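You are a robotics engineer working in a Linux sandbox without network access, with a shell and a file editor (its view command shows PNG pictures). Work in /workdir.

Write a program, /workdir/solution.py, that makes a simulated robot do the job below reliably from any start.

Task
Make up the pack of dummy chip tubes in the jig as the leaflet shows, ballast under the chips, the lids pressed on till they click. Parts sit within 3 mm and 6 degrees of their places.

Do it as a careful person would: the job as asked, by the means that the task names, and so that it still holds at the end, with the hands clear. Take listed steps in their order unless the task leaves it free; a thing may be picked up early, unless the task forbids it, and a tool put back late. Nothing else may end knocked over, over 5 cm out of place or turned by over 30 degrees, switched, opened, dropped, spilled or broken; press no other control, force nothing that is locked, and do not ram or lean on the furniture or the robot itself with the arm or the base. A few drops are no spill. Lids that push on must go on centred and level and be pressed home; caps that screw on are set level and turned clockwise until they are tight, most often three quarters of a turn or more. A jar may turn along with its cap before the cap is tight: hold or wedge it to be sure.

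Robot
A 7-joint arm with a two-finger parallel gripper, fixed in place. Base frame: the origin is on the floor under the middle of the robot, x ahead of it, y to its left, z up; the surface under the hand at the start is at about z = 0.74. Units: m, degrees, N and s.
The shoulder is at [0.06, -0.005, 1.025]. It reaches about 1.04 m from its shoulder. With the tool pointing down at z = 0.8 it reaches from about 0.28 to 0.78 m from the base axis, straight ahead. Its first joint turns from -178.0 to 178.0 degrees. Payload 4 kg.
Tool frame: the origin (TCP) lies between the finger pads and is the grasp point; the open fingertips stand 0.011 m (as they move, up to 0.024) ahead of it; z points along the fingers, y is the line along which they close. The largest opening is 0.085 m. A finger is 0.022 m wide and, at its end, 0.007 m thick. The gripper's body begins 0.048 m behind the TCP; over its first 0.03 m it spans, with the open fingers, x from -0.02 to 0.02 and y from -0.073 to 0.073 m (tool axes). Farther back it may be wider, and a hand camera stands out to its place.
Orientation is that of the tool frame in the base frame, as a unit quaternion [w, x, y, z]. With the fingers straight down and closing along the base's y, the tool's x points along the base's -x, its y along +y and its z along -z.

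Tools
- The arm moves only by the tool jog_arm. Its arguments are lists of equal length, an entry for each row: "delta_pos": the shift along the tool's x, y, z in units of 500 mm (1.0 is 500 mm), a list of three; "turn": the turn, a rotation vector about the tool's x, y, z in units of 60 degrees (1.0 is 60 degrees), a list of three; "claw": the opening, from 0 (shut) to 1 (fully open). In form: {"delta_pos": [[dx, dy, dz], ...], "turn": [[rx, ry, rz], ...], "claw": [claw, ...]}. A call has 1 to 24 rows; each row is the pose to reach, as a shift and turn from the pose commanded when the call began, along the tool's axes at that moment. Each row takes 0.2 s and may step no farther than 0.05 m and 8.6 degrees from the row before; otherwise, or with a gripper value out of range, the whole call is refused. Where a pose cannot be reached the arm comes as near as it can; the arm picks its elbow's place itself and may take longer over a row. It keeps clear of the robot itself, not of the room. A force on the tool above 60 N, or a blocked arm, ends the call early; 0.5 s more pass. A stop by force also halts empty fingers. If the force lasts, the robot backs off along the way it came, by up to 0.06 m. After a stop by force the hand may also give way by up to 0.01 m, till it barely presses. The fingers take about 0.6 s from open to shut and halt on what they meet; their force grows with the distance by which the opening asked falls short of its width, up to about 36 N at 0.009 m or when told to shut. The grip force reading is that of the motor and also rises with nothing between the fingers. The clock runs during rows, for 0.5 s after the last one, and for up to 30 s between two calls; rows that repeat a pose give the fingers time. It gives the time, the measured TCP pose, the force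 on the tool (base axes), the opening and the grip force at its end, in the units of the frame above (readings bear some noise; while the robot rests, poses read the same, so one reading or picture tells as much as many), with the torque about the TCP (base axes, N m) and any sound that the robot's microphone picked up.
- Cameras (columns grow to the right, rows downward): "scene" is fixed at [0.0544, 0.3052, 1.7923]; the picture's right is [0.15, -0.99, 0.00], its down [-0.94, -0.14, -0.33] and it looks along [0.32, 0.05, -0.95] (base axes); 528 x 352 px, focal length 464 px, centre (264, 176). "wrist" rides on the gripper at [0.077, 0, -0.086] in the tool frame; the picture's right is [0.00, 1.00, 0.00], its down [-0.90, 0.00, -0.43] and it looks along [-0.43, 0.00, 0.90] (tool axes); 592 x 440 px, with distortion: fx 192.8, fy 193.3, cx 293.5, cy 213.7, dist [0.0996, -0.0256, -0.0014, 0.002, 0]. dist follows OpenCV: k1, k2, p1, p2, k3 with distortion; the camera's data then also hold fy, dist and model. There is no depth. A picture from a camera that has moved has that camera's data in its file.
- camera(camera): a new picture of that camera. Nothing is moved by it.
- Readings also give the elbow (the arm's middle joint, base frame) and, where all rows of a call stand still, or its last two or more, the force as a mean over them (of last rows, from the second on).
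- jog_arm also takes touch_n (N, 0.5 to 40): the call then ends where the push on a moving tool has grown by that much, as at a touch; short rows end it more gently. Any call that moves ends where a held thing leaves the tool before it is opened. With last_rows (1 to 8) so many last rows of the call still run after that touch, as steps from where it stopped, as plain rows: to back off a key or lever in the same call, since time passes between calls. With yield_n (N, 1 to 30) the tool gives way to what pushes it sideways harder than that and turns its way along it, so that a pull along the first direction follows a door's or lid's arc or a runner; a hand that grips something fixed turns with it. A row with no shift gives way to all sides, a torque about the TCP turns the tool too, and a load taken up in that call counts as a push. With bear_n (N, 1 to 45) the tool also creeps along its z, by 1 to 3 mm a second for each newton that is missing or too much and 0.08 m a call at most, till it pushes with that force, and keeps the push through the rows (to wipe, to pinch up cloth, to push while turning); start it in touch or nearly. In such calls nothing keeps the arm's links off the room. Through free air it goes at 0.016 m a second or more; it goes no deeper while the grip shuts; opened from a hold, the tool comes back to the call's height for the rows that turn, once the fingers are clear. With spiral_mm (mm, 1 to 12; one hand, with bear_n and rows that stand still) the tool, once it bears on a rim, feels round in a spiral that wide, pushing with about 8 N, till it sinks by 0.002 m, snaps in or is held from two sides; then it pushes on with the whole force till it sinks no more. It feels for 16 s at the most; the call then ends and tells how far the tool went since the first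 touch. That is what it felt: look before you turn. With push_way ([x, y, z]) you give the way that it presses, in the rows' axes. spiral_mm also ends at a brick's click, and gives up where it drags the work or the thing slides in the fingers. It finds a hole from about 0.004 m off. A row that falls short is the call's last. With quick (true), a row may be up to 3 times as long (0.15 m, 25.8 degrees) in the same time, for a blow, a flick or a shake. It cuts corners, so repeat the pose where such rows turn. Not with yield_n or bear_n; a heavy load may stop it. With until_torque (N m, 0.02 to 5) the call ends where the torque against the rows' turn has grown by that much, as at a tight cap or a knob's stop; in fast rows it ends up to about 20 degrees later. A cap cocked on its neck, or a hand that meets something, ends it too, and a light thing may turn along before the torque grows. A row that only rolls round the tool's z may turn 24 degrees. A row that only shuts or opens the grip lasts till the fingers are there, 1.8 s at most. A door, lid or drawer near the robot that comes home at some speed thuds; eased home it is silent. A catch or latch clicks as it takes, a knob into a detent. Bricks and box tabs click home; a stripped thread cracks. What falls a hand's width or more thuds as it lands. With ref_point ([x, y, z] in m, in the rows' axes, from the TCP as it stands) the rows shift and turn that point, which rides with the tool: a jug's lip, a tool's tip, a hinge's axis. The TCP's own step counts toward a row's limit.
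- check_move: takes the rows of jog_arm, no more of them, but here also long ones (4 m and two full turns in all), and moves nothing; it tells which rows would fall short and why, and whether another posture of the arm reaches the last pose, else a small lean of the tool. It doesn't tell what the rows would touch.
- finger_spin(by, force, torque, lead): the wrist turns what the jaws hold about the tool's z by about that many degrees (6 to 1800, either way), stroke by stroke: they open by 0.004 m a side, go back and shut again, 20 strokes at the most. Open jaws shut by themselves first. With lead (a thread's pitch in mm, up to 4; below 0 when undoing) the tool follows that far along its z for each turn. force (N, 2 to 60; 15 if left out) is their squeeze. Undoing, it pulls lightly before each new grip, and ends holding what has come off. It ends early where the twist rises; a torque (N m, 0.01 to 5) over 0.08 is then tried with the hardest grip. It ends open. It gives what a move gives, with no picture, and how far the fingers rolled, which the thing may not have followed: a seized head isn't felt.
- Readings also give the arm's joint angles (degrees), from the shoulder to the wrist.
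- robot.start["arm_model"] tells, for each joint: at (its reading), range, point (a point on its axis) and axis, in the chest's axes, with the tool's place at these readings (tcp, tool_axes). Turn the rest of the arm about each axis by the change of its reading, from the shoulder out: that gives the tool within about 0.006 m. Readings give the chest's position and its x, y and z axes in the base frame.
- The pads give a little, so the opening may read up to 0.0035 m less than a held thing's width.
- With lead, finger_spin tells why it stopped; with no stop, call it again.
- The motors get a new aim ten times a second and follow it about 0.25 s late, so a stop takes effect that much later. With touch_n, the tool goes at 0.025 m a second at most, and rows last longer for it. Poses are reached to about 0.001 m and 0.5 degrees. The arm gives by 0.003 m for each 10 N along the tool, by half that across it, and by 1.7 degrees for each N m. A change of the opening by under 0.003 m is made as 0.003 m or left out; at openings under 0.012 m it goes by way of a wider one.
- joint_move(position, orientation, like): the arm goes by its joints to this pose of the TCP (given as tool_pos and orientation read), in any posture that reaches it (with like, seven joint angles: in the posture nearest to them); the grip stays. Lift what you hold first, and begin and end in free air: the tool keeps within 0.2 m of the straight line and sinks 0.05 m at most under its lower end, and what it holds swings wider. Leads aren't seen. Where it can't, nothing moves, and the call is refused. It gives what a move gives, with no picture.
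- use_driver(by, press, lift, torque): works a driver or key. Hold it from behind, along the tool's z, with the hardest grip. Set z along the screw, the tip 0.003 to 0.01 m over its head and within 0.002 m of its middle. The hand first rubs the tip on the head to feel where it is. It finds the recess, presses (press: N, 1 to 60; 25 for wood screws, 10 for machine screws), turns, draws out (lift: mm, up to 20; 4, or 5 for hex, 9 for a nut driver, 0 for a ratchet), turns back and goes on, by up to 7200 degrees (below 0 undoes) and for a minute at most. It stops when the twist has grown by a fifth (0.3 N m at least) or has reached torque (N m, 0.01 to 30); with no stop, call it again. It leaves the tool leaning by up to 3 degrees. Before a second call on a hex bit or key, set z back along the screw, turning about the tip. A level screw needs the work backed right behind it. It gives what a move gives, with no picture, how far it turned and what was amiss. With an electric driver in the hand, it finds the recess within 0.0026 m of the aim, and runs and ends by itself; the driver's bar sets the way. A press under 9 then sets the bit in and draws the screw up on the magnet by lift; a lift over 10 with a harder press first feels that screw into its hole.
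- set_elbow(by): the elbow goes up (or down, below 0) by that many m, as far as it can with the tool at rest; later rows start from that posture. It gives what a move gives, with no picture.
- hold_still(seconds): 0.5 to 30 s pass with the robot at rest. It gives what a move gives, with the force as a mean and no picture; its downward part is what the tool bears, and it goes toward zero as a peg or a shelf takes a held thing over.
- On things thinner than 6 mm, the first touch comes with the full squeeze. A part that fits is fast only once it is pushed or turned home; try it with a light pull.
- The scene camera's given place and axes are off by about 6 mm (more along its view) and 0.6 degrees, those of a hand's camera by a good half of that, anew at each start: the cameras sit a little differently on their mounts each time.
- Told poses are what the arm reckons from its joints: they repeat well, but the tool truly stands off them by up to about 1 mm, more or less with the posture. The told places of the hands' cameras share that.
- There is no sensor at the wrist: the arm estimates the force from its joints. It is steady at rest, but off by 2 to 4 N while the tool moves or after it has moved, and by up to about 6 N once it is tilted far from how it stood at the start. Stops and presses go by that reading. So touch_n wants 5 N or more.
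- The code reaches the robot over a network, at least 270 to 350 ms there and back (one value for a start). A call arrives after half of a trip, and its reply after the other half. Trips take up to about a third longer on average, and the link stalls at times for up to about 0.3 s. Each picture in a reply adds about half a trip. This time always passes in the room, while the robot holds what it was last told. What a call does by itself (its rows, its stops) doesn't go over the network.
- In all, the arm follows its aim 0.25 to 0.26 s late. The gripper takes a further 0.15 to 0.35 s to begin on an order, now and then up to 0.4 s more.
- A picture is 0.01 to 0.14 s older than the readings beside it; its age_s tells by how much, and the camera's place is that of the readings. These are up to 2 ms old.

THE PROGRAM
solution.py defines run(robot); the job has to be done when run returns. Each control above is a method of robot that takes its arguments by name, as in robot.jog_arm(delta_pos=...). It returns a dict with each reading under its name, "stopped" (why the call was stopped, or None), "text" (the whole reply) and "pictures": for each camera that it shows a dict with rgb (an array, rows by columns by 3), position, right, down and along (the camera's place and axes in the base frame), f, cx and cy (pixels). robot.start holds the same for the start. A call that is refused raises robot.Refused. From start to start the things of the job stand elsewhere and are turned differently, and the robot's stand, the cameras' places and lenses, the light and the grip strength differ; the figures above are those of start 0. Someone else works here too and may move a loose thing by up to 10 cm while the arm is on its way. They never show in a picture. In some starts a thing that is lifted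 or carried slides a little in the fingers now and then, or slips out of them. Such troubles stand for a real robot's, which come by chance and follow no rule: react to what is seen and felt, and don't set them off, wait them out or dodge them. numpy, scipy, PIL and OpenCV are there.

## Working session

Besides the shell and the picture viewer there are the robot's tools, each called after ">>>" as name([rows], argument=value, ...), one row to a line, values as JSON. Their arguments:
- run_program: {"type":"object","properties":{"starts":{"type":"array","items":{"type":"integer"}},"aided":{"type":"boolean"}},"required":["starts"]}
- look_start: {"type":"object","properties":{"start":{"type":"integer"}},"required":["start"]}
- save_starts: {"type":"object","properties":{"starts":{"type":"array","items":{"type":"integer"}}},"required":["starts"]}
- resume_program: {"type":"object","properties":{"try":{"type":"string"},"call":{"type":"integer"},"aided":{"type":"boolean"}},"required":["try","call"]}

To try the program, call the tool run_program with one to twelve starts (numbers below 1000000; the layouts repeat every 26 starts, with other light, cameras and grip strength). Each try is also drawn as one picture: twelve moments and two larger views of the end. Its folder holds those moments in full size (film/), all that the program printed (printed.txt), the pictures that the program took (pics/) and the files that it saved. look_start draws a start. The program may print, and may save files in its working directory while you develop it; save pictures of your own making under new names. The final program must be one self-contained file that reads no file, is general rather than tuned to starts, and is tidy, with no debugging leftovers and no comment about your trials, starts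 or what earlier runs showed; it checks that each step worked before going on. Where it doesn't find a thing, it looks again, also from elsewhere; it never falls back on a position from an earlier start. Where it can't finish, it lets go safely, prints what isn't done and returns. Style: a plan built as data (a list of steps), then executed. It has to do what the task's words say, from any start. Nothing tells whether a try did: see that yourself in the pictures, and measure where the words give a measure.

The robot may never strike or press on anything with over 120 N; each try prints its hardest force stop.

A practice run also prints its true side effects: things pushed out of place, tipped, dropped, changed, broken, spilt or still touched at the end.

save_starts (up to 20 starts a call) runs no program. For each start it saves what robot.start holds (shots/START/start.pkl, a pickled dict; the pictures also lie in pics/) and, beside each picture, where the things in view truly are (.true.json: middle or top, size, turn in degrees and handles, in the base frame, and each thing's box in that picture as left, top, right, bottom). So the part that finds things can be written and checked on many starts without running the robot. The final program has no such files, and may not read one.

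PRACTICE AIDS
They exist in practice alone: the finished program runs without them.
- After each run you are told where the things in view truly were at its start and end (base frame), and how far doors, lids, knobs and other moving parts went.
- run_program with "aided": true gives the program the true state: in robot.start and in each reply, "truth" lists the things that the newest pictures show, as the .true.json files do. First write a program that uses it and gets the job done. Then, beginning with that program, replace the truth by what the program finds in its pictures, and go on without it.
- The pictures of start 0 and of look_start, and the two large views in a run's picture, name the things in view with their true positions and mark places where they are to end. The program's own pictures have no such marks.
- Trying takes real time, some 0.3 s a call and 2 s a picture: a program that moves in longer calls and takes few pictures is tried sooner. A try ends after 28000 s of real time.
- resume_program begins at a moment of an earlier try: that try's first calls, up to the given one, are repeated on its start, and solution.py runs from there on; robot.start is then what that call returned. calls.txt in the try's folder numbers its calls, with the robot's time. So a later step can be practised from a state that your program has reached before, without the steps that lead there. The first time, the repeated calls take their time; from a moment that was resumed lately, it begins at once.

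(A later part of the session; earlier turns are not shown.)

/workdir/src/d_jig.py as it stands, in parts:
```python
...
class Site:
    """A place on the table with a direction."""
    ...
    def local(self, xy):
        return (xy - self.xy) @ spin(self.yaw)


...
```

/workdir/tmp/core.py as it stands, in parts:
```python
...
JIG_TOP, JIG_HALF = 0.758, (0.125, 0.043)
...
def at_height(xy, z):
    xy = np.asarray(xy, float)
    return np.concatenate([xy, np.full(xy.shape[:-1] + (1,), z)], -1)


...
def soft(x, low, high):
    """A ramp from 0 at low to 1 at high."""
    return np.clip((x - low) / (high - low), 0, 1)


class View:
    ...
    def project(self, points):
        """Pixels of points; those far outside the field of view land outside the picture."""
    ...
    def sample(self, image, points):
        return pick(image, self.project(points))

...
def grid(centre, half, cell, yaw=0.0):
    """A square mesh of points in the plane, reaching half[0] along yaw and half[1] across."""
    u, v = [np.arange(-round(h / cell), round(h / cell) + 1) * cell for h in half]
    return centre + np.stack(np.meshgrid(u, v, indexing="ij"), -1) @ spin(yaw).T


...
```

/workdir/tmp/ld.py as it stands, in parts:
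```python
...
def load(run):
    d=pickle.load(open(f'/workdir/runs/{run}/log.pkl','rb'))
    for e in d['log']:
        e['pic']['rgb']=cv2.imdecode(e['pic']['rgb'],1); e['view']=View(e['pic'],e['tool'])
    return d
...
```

```bash
cd /workdir && ls . src tmp runs && cat src/a_head.py src/b_arm.py src/c_view.py
```

```text
.:
pics
runs
shots
solution.py
src
start0
tmp

runs:
002_start1
004_start0
005_start0
006_start0
007_start0
008_start15
008_start3
009_start0
009_start1
009_start12
009_start14
009_start15
009_start17
009_start18
009_start21
009_start25
009_start3
009_start5
009_start7

src:
a_head.py
b_arm.py
c_view.py
d_jig.py
z_dev.py

tmp:
a.png
base.py
cal.pkl
cal0.py
core.py
g.py
geo.py
jigs.pkl
jigs.py
ld.py
leaf.py
m0.png
m18.png
m9.png
mont.py
t_cal.py
tr.py
x0.npy
"""Make up the pack of dummy chip tubes in the jig, as its leaflet shows."""
from dataclasses import dataclass, field, replace

import cv2
import numpy as np
from scipy.optimize import least_squares
from scipy.spatial.transform import Rotation

# Lengths are in metres, angles in degrees, heights in the base frame.
TABLE = 0.74
JIG_TOP, JIG_HALF = 0.758, (0.125, 0.043)
SCREWS = np.array([[u, v] for u in (0.112, -0.112) for v in (0.030, -0.030)])
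PITCH = 0.074
SOCKET_FLOOR, SLEEVE_FLOOR, TUBE_FLOOR, TUBE_TOP = 0.748, 0.757, 0.752, 0.843
SHEET_HALF, SHEET_HEIGHT, SHEET_LEAN, SHEET_DEPTH = 0.21, 0.265, 0.16, 0.2

SHOULDER, ARM_REACH, HAND_LENGTH = np.array([0.06, 0.0, 1.025]), 0.722, 0.31
FULL_OPENING = 0.085
CAMERA_AT = np.array([0.077, 0.0, -0.087])
CAMERA_AXES = np.array([[0, 1, 0], [-0.9026, 0, -0.4305], [-0.4305, 0, 0.9026]])
UP = np.array([0.0, 0.0, 1.0])


class Trouble(Exception):
    """A step cannot be finished."""


# ---------------------------------------------------------------- geometry

def heading(angle):
    return np.array([np.cos(np.radians(angle)), np.sin(np.radians(angle))])


def bearing(v):
    return float(np.degrees(np.arctan2(v[1], v[0])))


def wrap(angle, period=360):
    return (angle + period / 2) % period - period / 2


def spin(angle):
    """The matrix of a turn in the plane."""
    c, s = heading(angle)
    return np.array([[c, -s], [s, c]])


def at_height(xy, z):
    xy = np.asarray(xy, float)
    return np.concatenate([xy, np.full(xy.shape[:-1] + (1,), z)], -1)


@dataclass(frozen=True)
class Pose:
    """A pose of the tool. Its camera side faces yaw; lean swings the fingers that way."""
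    pos: np.ndarray
    yaw: float
    lean: float = 0.0

    @property
    def axes(self):
        (c, s), (cl, sl) = heading(self.yaw), heading(self.lean)
        return np.array([[c * cl, s, c * sl], [s * cl, -c, s * sl], [sl, 0, -cl]])

    @property
    def twist(self):
        """Roughly the angle of the last joint."""
        return wrap(self.yaw - bearing(self.pos))

    def shifted(self, by):
        return replace(self, pos=self.pos + by)

    def with_z(self, z):
        return replace(self, pos=at_height(self.pos[:2], z))

    def spare_reach(self):
        wrist = self.pos - HAND_LENGTH * self.axes[:, 2]
        return ARM_REACH - np.linalg.norm(wrist - SHOULDER)


def line(a, b, step=0.04):
    """Poses from a (left out) to b, straight and without winding the wrist past its end."""
    turn = wrap(bearing(b.pos) - bearing(a.pos)) + b.twist - a.twist
    count = max(np.linalg.norm(b.pos - a.pos) / step, np.hypot(turn, b.lean - a.lean) / 8, 1)
    return [Pose(a.pos + t * (b.pos - a.pos), a.yaw + t * turn, a.lean + t * (b.lean - a.lean))
            for t in np.linspace(0, 1, int(np.ceil(count)) + 1)[1:]]


# ---------------------------------------------------------------- the arm

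class Arm:
    """Moves the tool by absolute poses and keeps the newest readings."""

    def __init__(self, robot):
        self.robot, self.read = robot, robot.start
        self.gap = FULL_OPENING
        self.heard = ""
        self._take_pose_as_aim()

    @property
    def pos(self):
        return np.array(self.read["tool_pos"])

    @property
    def axes(self):
        return Rotation.from_quat(np.roll(self.read["orientation"], -1)).as_matrix()

    def _take_pose_as_aim(self):
        x, y, z = self.axes.T
        yaw = bearing(y) + 90
        self.aim = Pose(self.pos, yaw, bearing([-z[2], z[:2] @ heading(yaw)]))
        self._aim_axes = self.axes

    def follow(self, poses, **options):
        """Run through the poses. False if the move was stopped or fell short."""
        for first in range(0, len(poses), 24):
            rows, back = poses[first:first + 24], self._aim_axes.T
            self.read = self.robot.jog_arm(
                delta_pos=[(back @ (p.pos - self.aim.pos) / 0.5).tolist() for p in rows],
                turn=[(Rotation.from_matrix(back @ p.axes).as_rotvec(degrees=True) / 60).tolist()
                      for p in rows],
                claw=[self.gap / FULL_OPENING] * len(rows), **options)
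            self.heard += str(self.read.get("heard", ""))
            if self.read["stopped"]:
                self._resume_on(np.array([self.aim.pos] + [p.pos for p in rows]), rows[-1])
                return False
            self.aim, self._aim_axes = rows[-1], rows[-1].axes
        return True

    def _resume_on(self, track, goal):
        """After a stop on a straight move, the aim lies on its line, as far as the tool got."""
        way = track[-1] - track[0]
        foot = track[0] + way * ((self.pos - track[0]) @ way) / max(way @ way, 1e-9)
        turned = Rotation.from_matrix(self.axes.T @ goal.axes).magnitude()
        if np.linalg.norm(foot - self.pos) < 0.004 and turned < np.radians(1.5):
            self.aim, self._aim_axes = replace(goal, pos=foot), goal.axes
        else:
            self._take_pose_as_aim()

    def move(self, goal, step=0.04, rest=0, **options):
        return self.follow(line(self.aim, goal, step) + [goal] * rest, **options)

    def set_gap(self, gap):
        self.gap = float(np.clip(gap, 0, FULL_OPENING))
        self.follow([self.aim] * 3)


# ---------------------------------------------------------------- pictures

def soft(x, low, high):
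    """A ramp from 0 at low to 1 at high."""
    return np.clip((x - low) / (high - low), 0, 1)


class View:
    """A picture with its camera. A wrist picture also has the tool's pose."""

    def __init__(self, picture, tool_pos=None, mount=np.zeros(6)):
        self.picture = picture
        self.rgb = np.asarray(picture["rgb"])
        self.axes = np.array([picture[k] for k in ("right", "down", "along")], float)
        self.origin = np.array(picture["position"], float)
        self.tool_pos = tool_pos
        if tool_pos is not None:
            self.tool_axes = Rotation.from_matrix(self.axes.T @ CAMERA_AXES).as_matrix()
            self.remount(mount)

    def remount(self, mount):
        """Place the camera on the tool with a correction: shift in mm, turn in degrees."""
        self.origin = self.tool_pos + self.tool_axes @ (CAMERA_AT + mount[:3] / 1000)
        tweak = Rotation.from_rotvec(mount[3:], degrees=True).as_matrix()
        self.axes = tweak @ CAMERA_AXES @ self.tool_axes.T

    def project(self, points):
        """Pixels of points; those far outside the field of view land outside the picture."""
        c = self.picture
        q = (points - self.origin) @ self.axes.T
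        depth = np.maximum(q[..., 2], 1e-4)
        x, y = np.clip(q[..., 0] / depth, -2, 2), np.clip(q[..., 1] / depth, -1.4, 1.4)
        k1, k2, p1, p2, k3 = c.get("dist", np.zeros(5))
        r2 = x * x + y * y
        gain = 1 + r2 * (k1 + r2 * (k2 + r2 * k3))
        x, y = (x * gain + 2 * p1 * x * y + p2 * (r2 + 2 * x * x),
                y * gain + 2 * p2 * x * y + p1 * (r2 + 2 * y * y))
        pixels = np.stack([c["f"] * x + c["cx"], c.get("fy", c["f"]) * y + c["cy"]], -1)
        pixels[r2 > 3.3] = -100
        return pixels

    def sample(self, image, points):
        return pick(image, self.project(points))

    @property
    def log(self):
        return np.log(self.rgb.astype(np.float32) + 8)


def pick(image, pixels):
    """The image's values at pixels (rows by columns of them); 0 outside it."""
    pixels = pixels.astype(np.float32)
    return cv2.remap(image, pixels[..., 0], pixels[..., 1], cv2.INTER_LINEAR)


def grid(centre, half, cell, yaw=0.0):
    """A square mesh of points in the plane, reaching half[0] along yaw and half[1] across."""
    u, v = [np.arange(-round(h / cell), round(h / cell) + 1) * cell for h in half]
    return centre + np.stack(np.meshgrid(u, v, indexing="ij"), -1) @ spin(yaw).T
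```

```bash
cd /workdir && cat src/d_jig.py src/z_dev.py tmp/ld.py tmp/t_cal.py tmp/g.py
```

```text
# ---------------------------------------------------------------- finding the jig

@dataclass
class Site:
    """A place on the table with a direction."""
    xy: np.ndarray
    yaw: float

    def out(self, local):
        return self.xy + np.asarray(local) @ spin(self.yaw).T

    def local(self, xy):
        return (xy - self.xy) @ spin(self.yaw)


def spot_jig(view):
    """The best match of a lone wooden rectangle of the jig's size, and its score (0 to 1)."""
    cell = 0.004
    mesh = grid(np.array([0.5, 0.15]), (0.45, 0.65), cell)
    log = view.sample(view.log, at_height(mesh, JIG_TOP))
    red, blue = log[..., 0] - log[..., 1], log[..., 1] - log[..., 2]
    wood = (red > 0.03) & (red < 0.4) & (red + blue > 0.36) & (blue < 0.85) & (log[..., 0] > 4.5)
    best = (0.0, None)
    for yaw in range(0, 180, 2):
        local = np.abs(grid(np.zeros(2), (0.152, 0.152), cell) @ spin(yaw))
        inside = (local < JIG_HALF).all(-1)
        around = (local < np.add(JIG_HALF, 0.015)).all(-1) & ~inside
        kernel = inside / inside.sum() - around / around.sum()
        score = cv2.filter2D(wood.astype(np.float32), -1, kernel.astype(np.float32))
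        peak = np.unravel_index(score.argmax(), score.shape)
        if score[peak] > best[0]:
            leftward = bearing(mesh[peak]) + 90
            best = (float(score[peak]), Site(mesh[peak], leftward + wrap(yaw - leftward, 180)))
    return best


def spot_screws(view, jig):
    """Pixels of the jig's screw heads that show clearly, by their index in SCREWS."""
    cell = 0.001
    mesh = grid(jig.xy, (0.17, 0.09), cell, jig.yaw)
    warmth = view.log[..., 0] - view.log[..., 2]
    flat = view.sample(warmth, at_height(mesh, JIG_TOP))
    radius = np.linalg.norm(grid(np.zeros(2), (0.009, 0.009), cell), axis=-1)
    wood = cv2.erode(flat, ((radius > 0.0065) & (radius < 0.0085)).astype(np.uint8))
    spots = np.clip(wood - cv2.blur(flat, (5, 5)), 0, 0.3) * (wood > 0.25)
    spots = cv2.GaussianBlur(spots, (0, 0), 1.5)
    shifts = grid(np.zeros(2), (0.04, 0.04), cell)
    best, places = 0.0, []
    for yaw in np.arange(-6, 6.1, 0.5):
        local = shifts + (SCREWS @ spin(yaw).T)[:, None, None]
        score = sum(pick(spots, (p + (0.17, 0.09))[..., ::-1] / cell) for p in local)
        peak = np.unravel_index(score.argmax(), score.shape)
        if score[peak] > best:
            best, places = score[peak], jig.out(local[:, peak[0], peak[1]])
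    found = {}
    for index, xy in enumerate(places):
        for _ in range(3):
            patch = grid(xy, (0.008, 0.008), 0.0004)
            radius = np.linalg.norm(patch - xy, axis=-1)
            tone = view.sample(warmth, at_height(patch, JIG_TOP))
            ring = tone[(radius > 0.006) & (radius < 0.008)]
            weight = soft(1 - tone / max(np.median(ring), 0.1), 0.25, 0.65) * (radius < 0.006)
            xy = xy + (weight[..., None] * (patch - xy)).sum((0, 1)) / (weight.sum() + 1e-6)
        if ring.min() > max(0.2, 0.65 * np.median(ring)) and 140 < weight.sum() < 480:
            found[index] = view.project(at_height(xy, JIG_TOP)[None])[0]
    return found if len(found) > 1 else {}


def calibrate(views, jig):
    """Fit the camera's mount and the jig's place to the screws; None if they don't agree."""
    sightings = [(view, spot_screws(view, jig)) for view in views]
    sightings = [(view, found) for view, found in sightings if found]
    if len(sightings) < 4:
        return None

    def misses(x):
        screws = at_height(Site(x[6:8] / 1000, x[8]).out(SCREWS), JIG_TOP)
        rows = []
        for view, found in sightings:
            view.remount(x[:6])
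            rows.append((view.project(screws[list(found)]) - list(found.values())).ravel())
        return np.concatenate(rows + [x[:3] / 20, x[3:6] / 2])

    fit = least_squares(misses, np.r_[np.zeros(6), jig.xy * 1000, jig.yaw])
    fit = least_squares(misses, fit.x, loss="cauchy", f_scale=0.3)
    good = np.abs(fit.fun[:-6]).reshape(-1, 2).max(1) < 0.6
    if good.sum() < 13:
        return None
    return fit.x[:6], Site(fit.x[6:8] / 1000, fit.x[8])


import pickle
def run(robot):
    arm=Arm(robot); log=[]
    def look(tag):
        r=robot.camera(camera='wrist'); p=r['pictures']['wrist']
        log.append(dict(tag=tag,pic={**p,'rgb':cv2.imencode('.png',p['rgb'])[1]},tool=arm.pos,truth=r.get('truth'),gap=arm.read['opening']))
        return View(p,arm.pos)
    def go(goal):
        while goal.spare_reach()<0.005: goal=goal.shifted(at_height(-0.01*heading(bearing(goal.pos)),0))
        ok=arm.move(goal,rest=3)
        if not ok: print(tag,ok,np.round((arm.pos-goal.pos)*1000,1),round(goal.spare_reach(),3),arm.read['joint angles'],arm.read['stopped'])
    views=[View(robot.start['pictures']['scene']),View(robot.start['pictures']['wrist'],arm.pos)]
    tag='start'
    arm.move(arm.aim.with_z(1.06))
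    for phi in (30,):
        tag='first'; go(Pose(at_height(0.55*heading(phi),1.06),phi,20)); views.append(look(tag))
    sc=[spot_jig(v) for v in views]
    print([(round(s[0],2),s[1].xy.round(3).tolist(),s[1].yaw) for s in sc if s[1]])
    jig=max(sc,key=lambda s:s[0])[1]
    for dyaw,u,v,z in ((0,0.0,0,0.93),(0,-0.07,0.06,0.96),(-90,0,0.04,0.92),(-90,0.12,0.06,0.96),(-180,0.0,0,0.93)):
        tag='jig'; go(Pose(at_height(jig.out([u,v]),z),jig.yaw+dyaw)); look(tag)
    arm.move(arm.aim.with_z(1.04))
    for u,v,lean in ((-0.17,0.1,12),(-0.38,0.1,12),(-0.3,-0.06,25),(0,-0.02,20),(0.28,-0.06,25),(0.36,0.1,12),(0.15,0.12,12)):
        xy=jig.out([u,v]); tag='survey'; go(Pose(at_height(xy,1.04),bearing(xy),lean)); look(tag)
    pickle.dump(dict(log=log,jig=(jig.xy,jig.yaw)),open('log.pkl','wb'))
import sys,glob,json,pickle,time; sys.path.insert(0,'/workdir')
import numpy as np, cv2
src=''.join(open(f).read() for f in sorted(glob.glob('/workdir/src/[a-y]_*.py')))
open('/workdir/tmp/core.py','w').write(src)
sys.path.insert(0,'/workdir/tmp')
from core import *
def load(run):
    d=pickle.load(open(f'/workdir/runs/{run}/log.pkl','rb'))
    for e in d['log']:
        e['pic']['rgb']=cv2.imdecode(e['pic']['rgb'],1); e['view']=View(e['pic'],e['tool'])
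    return d
SURV=[f'009_start{s}' for s in (0,1,3,5,7,12,14,15,17,18,21,25)]
def truth(run):
    s=int(run.split('start')[1])%26
    return json.load(open(f'/workdir/shots/{s}/pics/000_scene.true.json'))['things']
from ld import *
import core
out={}
for run in SURV:
    d=load(run); V=[e['view'] for e in d['log'] if e['tag']=='jig']; jig=Site(*d['jig'])
    t=time.time(); F=[spot_screws(v,jig) for v in V]
    r=calibrate(V,jig)
    if r is None: print(run,'FAIL',[len(f) for f in F]); continue
    m,j=r; out[run]=(m,j.xy,j.yaw)
    def misses(x):
        sc=at_height(Site(x[6:8]/1000,x[8]).out(SCREWS/np.abs(SCREWS)*x[9:11]/1000),JIG_TOP); rows=[]
        for v,f in zip(V,F):
            if f: v.remount(x[:6]); rows.append((v.project(sc[list(f)])-list(f.values())).ravel())
        return np.concatenate(rows)
    x0=np.r_[m,j.xy*1000,j.yaw,112,30]; e=misses(x0)
    f=least_squares(misses,x0)
    print(run,[len(f) for f in F],m.round(2),j.xy.round(4),round(j.yaw,2),'rms %.2f max %.2f'%(e.std(),abs(e).max()),f.x[9:].round(2),'%.2f'%f.fun.std(),(np.sqrt(np.diag(np.linalg.inv(f.jac.T@f.jac)))*0.15).round(2)[:6])
pickle.dump(out,open('/workdir/tmp/cal.pkl','wb'))
import sys, cv2, numpy as np
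out=sys.argv[1]; cols=int(sys.argv[2]); sc=float(sys.argv[3])
ims=[cv2.imread(f) for f in sys.argv[4:]]
for im,f in zip(ims,sys.argv[4:]): cv2.putText(im,f.split('/')[-1][:-4],(3,14),0,0.45,(0,0,255),1)
h=max(i.shape[0] for i in ims); w=max(i.shape[1] for i in ims)
ims=[cv2.copyMakeBorder(i,0,h-i.shape[0],0,w-i.shape[1],0) for i in ims]
while len(ims)%cols: ims.append(ims[0]*0)
im=np.vstack([np.hstack(ims[i:i+cols]) for i in range(0,len(ims),cols)])
cv2.imwrite(out,cv2.resize(im,None,fx=sc,fy=sc,interpolation=cv2.INTER_CUBIC if sc>1 else cv2.INTER_AREA))
```

```bash
cd /workdir && cat > tmp/v1.py <<'E'
from ld import *
ims=[]
for run in ('009_start12','009_start17','009_start3'):
    d=load(run); V=[e['view'] for e in d['log'] if e['tag']=='jig']
    ims.append(np.hstack([cv2.resize(v.rgb[...,::-1],None,fx=0.66,fy=0.66,interpolation=cv2.INTER_AREA) for v in V]))
cv2.imwrite('/workdir/tmp/a.png',np.vstack(ims))
E
cd tmp && python3 v1.py; cat ../shots/0/pics/000_scene.true.json | head -c 2500
```

```text
{"time_s": 0.0, "things": [{"name": "plain tube", "centre": [0.233, 0.667, 0.787], "size": [0.051, 0.051, 0.095], "yaw": 154.0, "tilt": 0, "foot_top_z": [0.74, 0.835], "box": [98, 209, 133, 240]}, {"name": "pink sleeve", "centre": [0.19, 0.388, 0.774], "size": [0.051, 0.051, 0.068], "yaw": 117.0, "tilt": 0, "foot_top_z": [0.74, 0.808], "box": [225, 249, 251, 277]}, {"name": "ballast weight", "centre": [0.597, 0.308, 0.765], "size": [0.039, 0.039, 0.05], "yaw": 108.0, "tilt": 0, "foot_top_z": [0.74, 0.79], "box": [289, 92, 306, 115]}, {"name": "fake chip stack", "centre": [0.412, 0.3, 0.758], "size": [0.039, 0.039, 0.036], "yaw": 131.0, "tilt": 0, "foot_top_z": [0.74, 0.776], "box": [283, 165, 300, 185]}, {"name": "plain tube", "centre": [0.437, 0.474, 0.787], "size": [0.051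, 0.051, 0.095], "yaw": 173.0, "tilt": 0, "foot_top_z": [0.74, 0.835], "box": [206, 133, 231, 168]}, {"name": "green sleeve", "centre": [0.199, 0.539, 0.774], "size": [0.051, 0.051, 0.068], "yaw": -156.0, "tilt": 0, "foot_top_z": [0.74, 0.808], "box": [156, 234, 185, 263]}, {"name": "ballast weight", "centre": [0.675, 0.088, 0.765], "size": [0.039, 0.039, 0.05], "yaw": 56.0, "tilt": 0, "foot_top_z": [0.74, 0.79], "box": [385, 75, 398, 82]}, {"name": "fake chip stack", "centre": [0.632, 0.187, 0.758], "size": [0.039, 0.039, 0.036], "yaw": 93.0, "tilt": 0, "foot_top_z": [0.74, 0.776], "box": [339, 102, 353, 108]}, {"name": "plain tube", "centre": [0.242, 0.464, 0.787], "size": [0.051, 0.051, 0.095], "yaw": -124.0, "tilt": 0, "foot_top_z": [0.74, 0.835], "box": [194, 218, 221, 249]}, {"name": "blue sleeve", "centre": [0.291, 0.366, 0.774], "size": [0.051, 0.051, 0.068], "yaw": -95.0, "tilt": 0, "foot_top_z": [0.74, 0.808], "box": [244, 205, 267, 234]}, {"name": "ballast weight", "centre": [0.458, 0.25, 0.765], "size": [0.039, 0.039, 0.05], "yaw": 138.0, "tilt": 0, "foot_top_z": [0.74, 0.79], "box": [306, 147, 325, 170]}, {"name": "fake chip stack", "centre": [0.593, 0.069, 0.758], "size": [0.039, 0.039, 0.036], "yaw": -115.0, "tilt": 0, "foot_top_z": [0.74, 0.776], "box": [385, 109, 404, 129]}, {"name": "tube carrier", "centre": [0.409, 0.167, 0.754], "size": [0.208, 0.058, 0.028], "yaw": 150.0, "tilt": 0, "foot_top_z": [0.74, 0.768], "box": [314, 150, 379, 225]}, {"name": "tube lid", "centre": [0.668, -0.034, 0.748], "size": [0.052, 0.052, 0.016], "yaw": -162.0, "tilt": 0, "foot_top_z": [0.74, 0.756], "box": [425, 88, 448, 109]}, {"name": "tube lid", "centre": [0.82, 0.219, 0.748], "size":
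```

View /workdir/tmp/a.png

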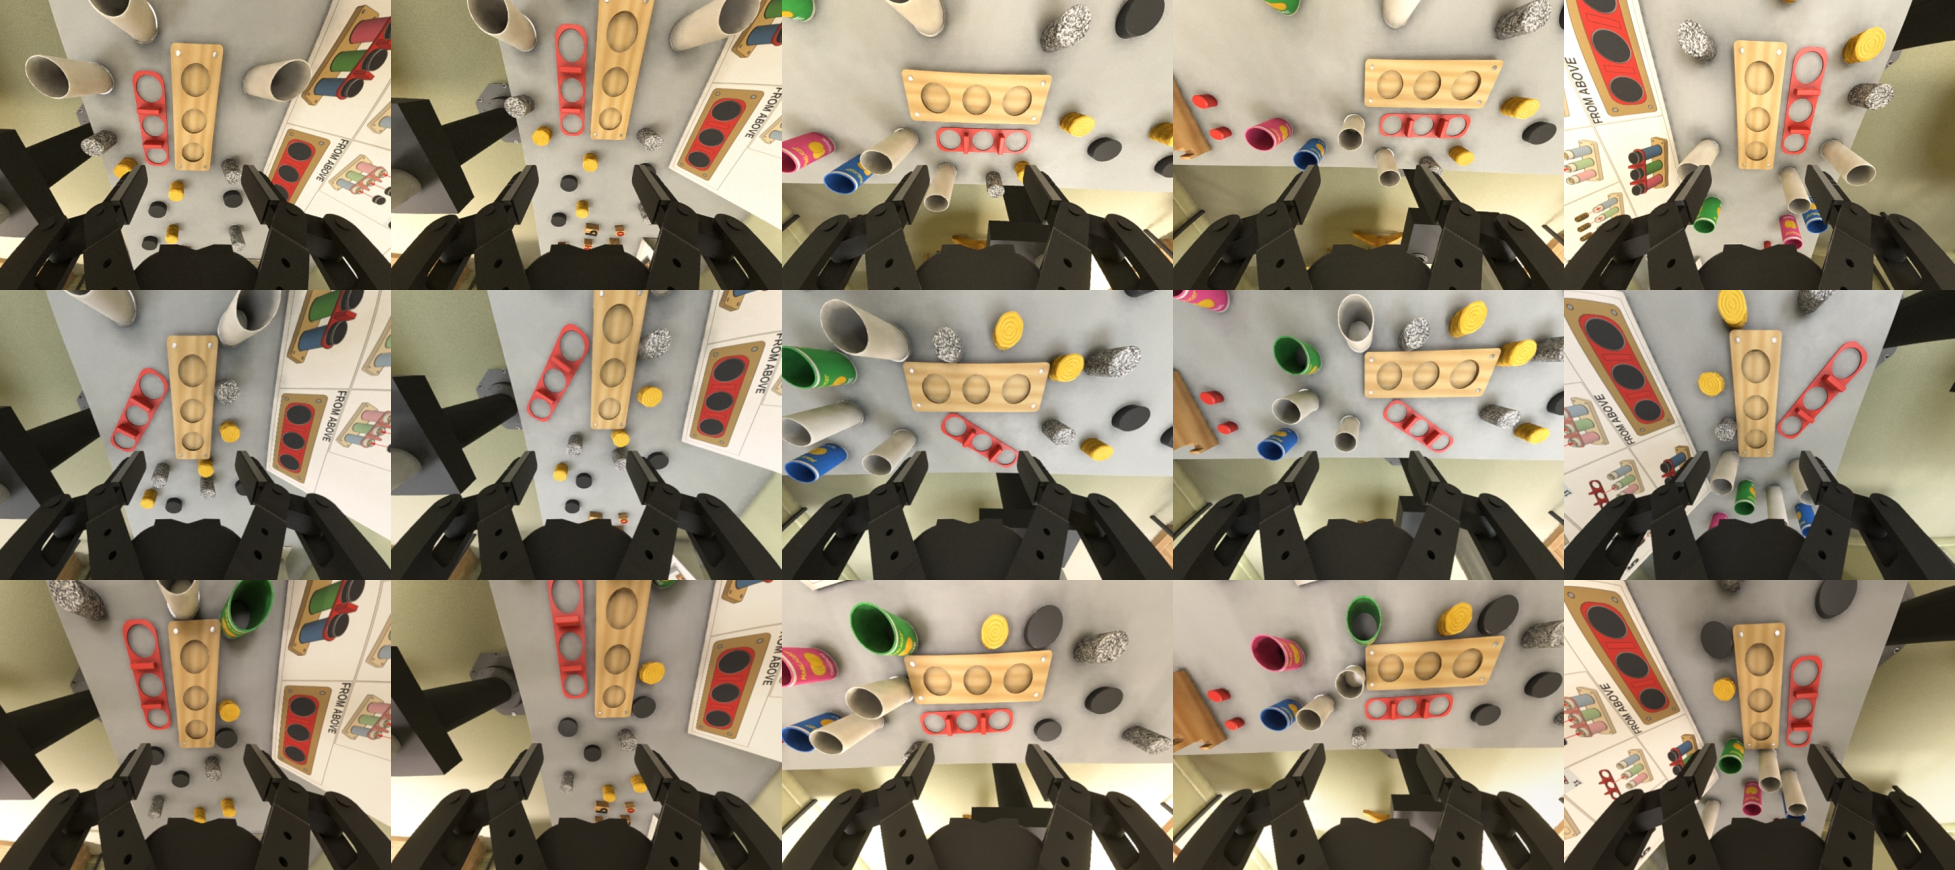

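```bash
cd /workdir && cat > tmp/v1.py <<'E'
from ld import *
ims=[]
for run in ('009_start12','009_start17','009_start21','009_start14'):
    d=load(run); V=[e['view'] for e in d['log'] if e['tag']=='jig']; jig=Site(*d['jig'])
    row=[]
    for v in V:
        mesh=at_height(grid(jig.xy,(0.15,0.07),0.0005,jig.yaw),JIG_TOP)
        row.append(v.sample(v.rgb,mesh)[...,::-1].transpose(1,0,2))
    ims.append(np.vstack([row[i] for i in (0,2,3,4)]))
cv2.imwrite('/workdir/tmp/a.png',cv2.resize(np.hstack(ims),None,fx=0.8,fy=0.8,interpolation=cv2.INTER_AREA))
E
cd tmp && python3 v1.py
```

```text
(no output)
```

View /workdir/tmp/a.png

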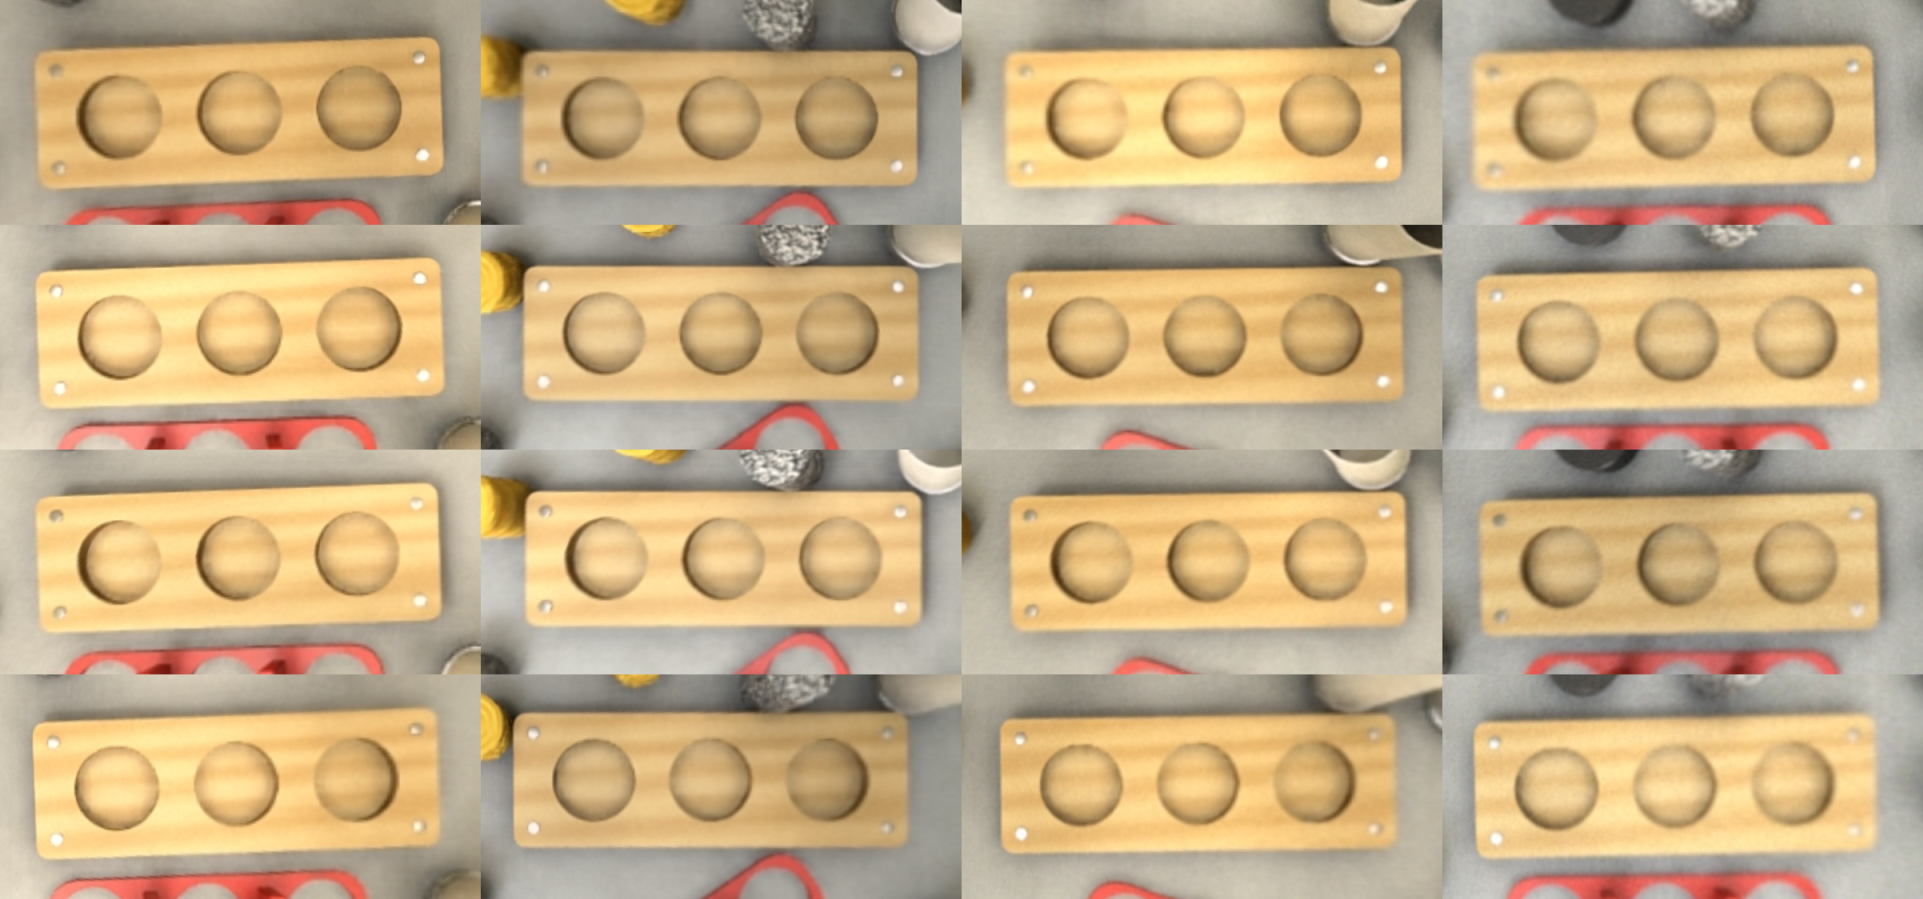

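```bash
cd /workdir && python3 - <<'E'
s=open('src/d_jig.py').read()
a=s.index("    found = {}\n    for index, xy"); b=s.index("def calibrate")
s=s[:a]+'''    found = {}
    for index, xy in enumerate(places):
        for _ in range(3):
            patch = grid(xy, (0.008, 0.008), 0.0004)
            radius = np.linalg.norm(patch - xy, axis=-1)
            tone = view.sample(warmth, at_height(patch, JIG_TOP))
            ring = tone[(radius > 0.0062) & (radius < 0.0078)]
            contrast = np.median(ring) - tone[radius < 0.004].min()
            weight = soft(np.median(ring) - tone, 0.35 * contrast, 0.7 * contrast + 1e-3)
            weight *= radius < 0.006
            xy = xy + (weight[..., None] * (patch - xy)).sum((0, 1)) / (weight.sum() + 1e-6)
        if contrast > max(0.12, 1.6 * (np.median(ring) - ring.min())) and ring.min() > 0.2:
            found[index] = view.project(at_height(xy, JIG_TOP)[None])[0]
    return found if len(found) > 1 else {}


'''+s[b:]
open('src/d_jig.py','w').write(s)
E
cd tmp && python3 t_cal.py
```

```text
009_start0 [4, 2, 4, 4, 4] [ 2.61  3.35 -0.55  0.    0.05  0.13] [0.4504 0.3509] 134.98 rms 0.16 max 0.62 [111.99  29.84] 0.13 [0.45 0.34 0.32 0.09 0.07 0.05]
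009_start1 [4, 2, 4, 4, 4] [ 0.96  0.1  -4.27 -0.04 -0.06  0.05] [0.5666 0.1798] 90.03 rms 0.16 max 0.49 [112.1   29.86] 0.12 [0.48 0.35 0.35 0.1  0.07 0.05]
009_start3 [4, 2, 4, 4, 4] [-0.6  -3.41  0.2   0.39  0.07  0.24] [0.6668 0.1804] 90.07 rms 0.17 max 0.49 [112.47  29.93] 0.08 [0.45 0.33 0.34 0.09 0.07 0.05]
009_start5 [4, 2, 4, 4, 4] [-0.59  2.39 -4.43 -0.08 -0.18  0.15] [0.5664 0.2298] 90.02 rms 0.14 max 0.39 [112.22  29.95] 0.12 [0.47 0.35 0.34 0.09 0.07 0.05]
009_start7 [4, 2, 4, 4, 4] [ 0.52  0.22 -3.92  0.23  0.07  0.24] [0.6167 0.1805] 90.11 rms 0.18 max 0.65 [111.93  29.8 ] 0.15 [0.47 0.34 0.35 0.09 0.07 0.05]
009_start12 [4, 2, 4, 4, 4] [-2.4  -0.75  3.11 -0.08 -0.4   0.02] [0.6164 0.2805] 90.04 rms 0.16 max 0.37 [111.88  29.81] 0.13 [0.45 0.31 0.33 0.09 0.07 0.04]
009_start14 [4, 2, 4, 4, 4] [-0.12 -1.01  0.56 -0.04 -0.6  -0.06] [0.4504 0.4211] 134.96 rms 0.18 max 0.64 [112.02  29.84] 0.15 [0.46 0.32 0.34 0.09 0.07 0.05]
009_start15 [4, 2, 4, 4, 4] [ 0.08  0.93 -5.41  0.34 -0.3  -0.14] [0.3076 0.493 ] 135.19 rms 0.18 max 0.78 [112.26  29.91] 0.15 [0.45 0.34 0.33 0.09 0.07 0.05]
009_start17 [4, 2, 4, 4, 4] [-1.54  3.23 -2.79  0.08 -0.17  0.15] [0.6158 0.2302] 90.16 rms 0.15 max 0.43 [111.95  29.89] 0.14 [0.47 0.34 0.34 0.09 0.07 0.05]
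009_start18 [4, 2, 4, 4, 4] [-0.9  -0.99 -4.46  0.39 -0.17  0.67] [0.6166 0.2291] 90.02 rms 0.22 max 0.71 [111.92  29.77] 0.18 [0.48 0.34 0.35 0.1  0.07 0.05]
009_start21 [4, 2, 4, 4, 4] [-0.99  1.77 -3.1  -0.01 -0.17 -0.09] [0.3797 0.4928] 135.12 rms 0.22 max 0.66 [112.6   30.01] 0.16 [0.48 0.34 0.34 0.1  0.07 0.05]
009_start25 [4, 3, 4, 4, 4] [ 3.01  2.7  -3.03  0.07  0.02  0.19] [0.6163 0.1794] 89.97 rms 0.19 max 0.44 [111.96  29.94] 0.18 [0.39 0.3  0.29 0.07 0.06 0.04]
```

```bash
cd /workdir && cat > tmp/v2.py <<'E'
from ld import *
import collections
JOB=('plain tube','pink sleeve','green sleeve','blue sleeve','ballast weight','fake chip stack','tube lid','tube carrier')
D=collections.defaultdict(list)
for s in range(26):
    T=json.load(open(f'/workdir/shots/{s}/pics/000_scene.true.json'))['things']
    P=[t for t in T if t['name'] in JOB]
    for t in T:
        if t['name'] in JOB or 'centre' not in t: continue
        si=Site(np.array(t['centre'][:2]),t.get('yaw',0))
        d=min((np.linalg.norm(np.maximum(np.abs(si.local(np.array(p['centre'][:2])))-np.array(t['size'][:2])/2,0)),p['name']) for p in P)
        D[t['name']].append((round(d[0],3),s,d[1],t['size'],t.get('foot_top_z')))
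    if s==0: print([t for t in T if t['name'] not in JOB and ('leaf' in t['name'] or 'jig' in t['name'])])
for k,v in D.items(): print(k,len(v),min(v))
M=[]
for s in range(40):
    st=pickle.load(open(f'/workdir/shots/{s}/start.pkl','rb')); p=st['pictures']['wrist']
    R=Rotation.from_quat(np.roll(st['orientation'],-1)).as_matrix()
    M.append(np.r_[R.T@(np.array(p['position'])-st['tool_pos']),R.T@p['along'],R.T@p['right'],p['f'],p['cx'],p['cy']])
M=np.array(M);np.set_printoptions(suppress=True,precision=4,linewidth=150);print(M.mean(0));print(M.std(0))
E
cd tmp && python3 v2.py
```

```text
[]
[  0.0768  -0.0001  -0.0869  -0.4305   0.0002   0.9026   0.0001   1.      -0.0001 192.8    293.5    213.7   ]
[0.0005 0.0006 0.0002 0.0009 0.001  0.0004 0.0011 0.     0.0009 0.     0.     0.    ]
```

```bash
cd /workdir && cat > tmp/v1.py <<'E'
from ld import *
cal=pickle.load(open('cal.pkl','rb'))
ims=[]
for run in ('009_start0','009_start15'):
    d=load(run); V=[e['view'] for e in d['log'] if e['tag'] in('survey','first')]
    ims+= [cv2.resize(v.rgb[:300,:,::-1],None,fx=0.8,fy=0.8,interpolation=cv2.INTER_AREA) for v in V]
cv2.imwrite('/workdir/tmp/a.png',np.vstack([np.hstack(ims[i:i+4]) for i in range(0,16,4)]))
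E
cd tmp && python3 v1.py
```

```text
(no output)
```

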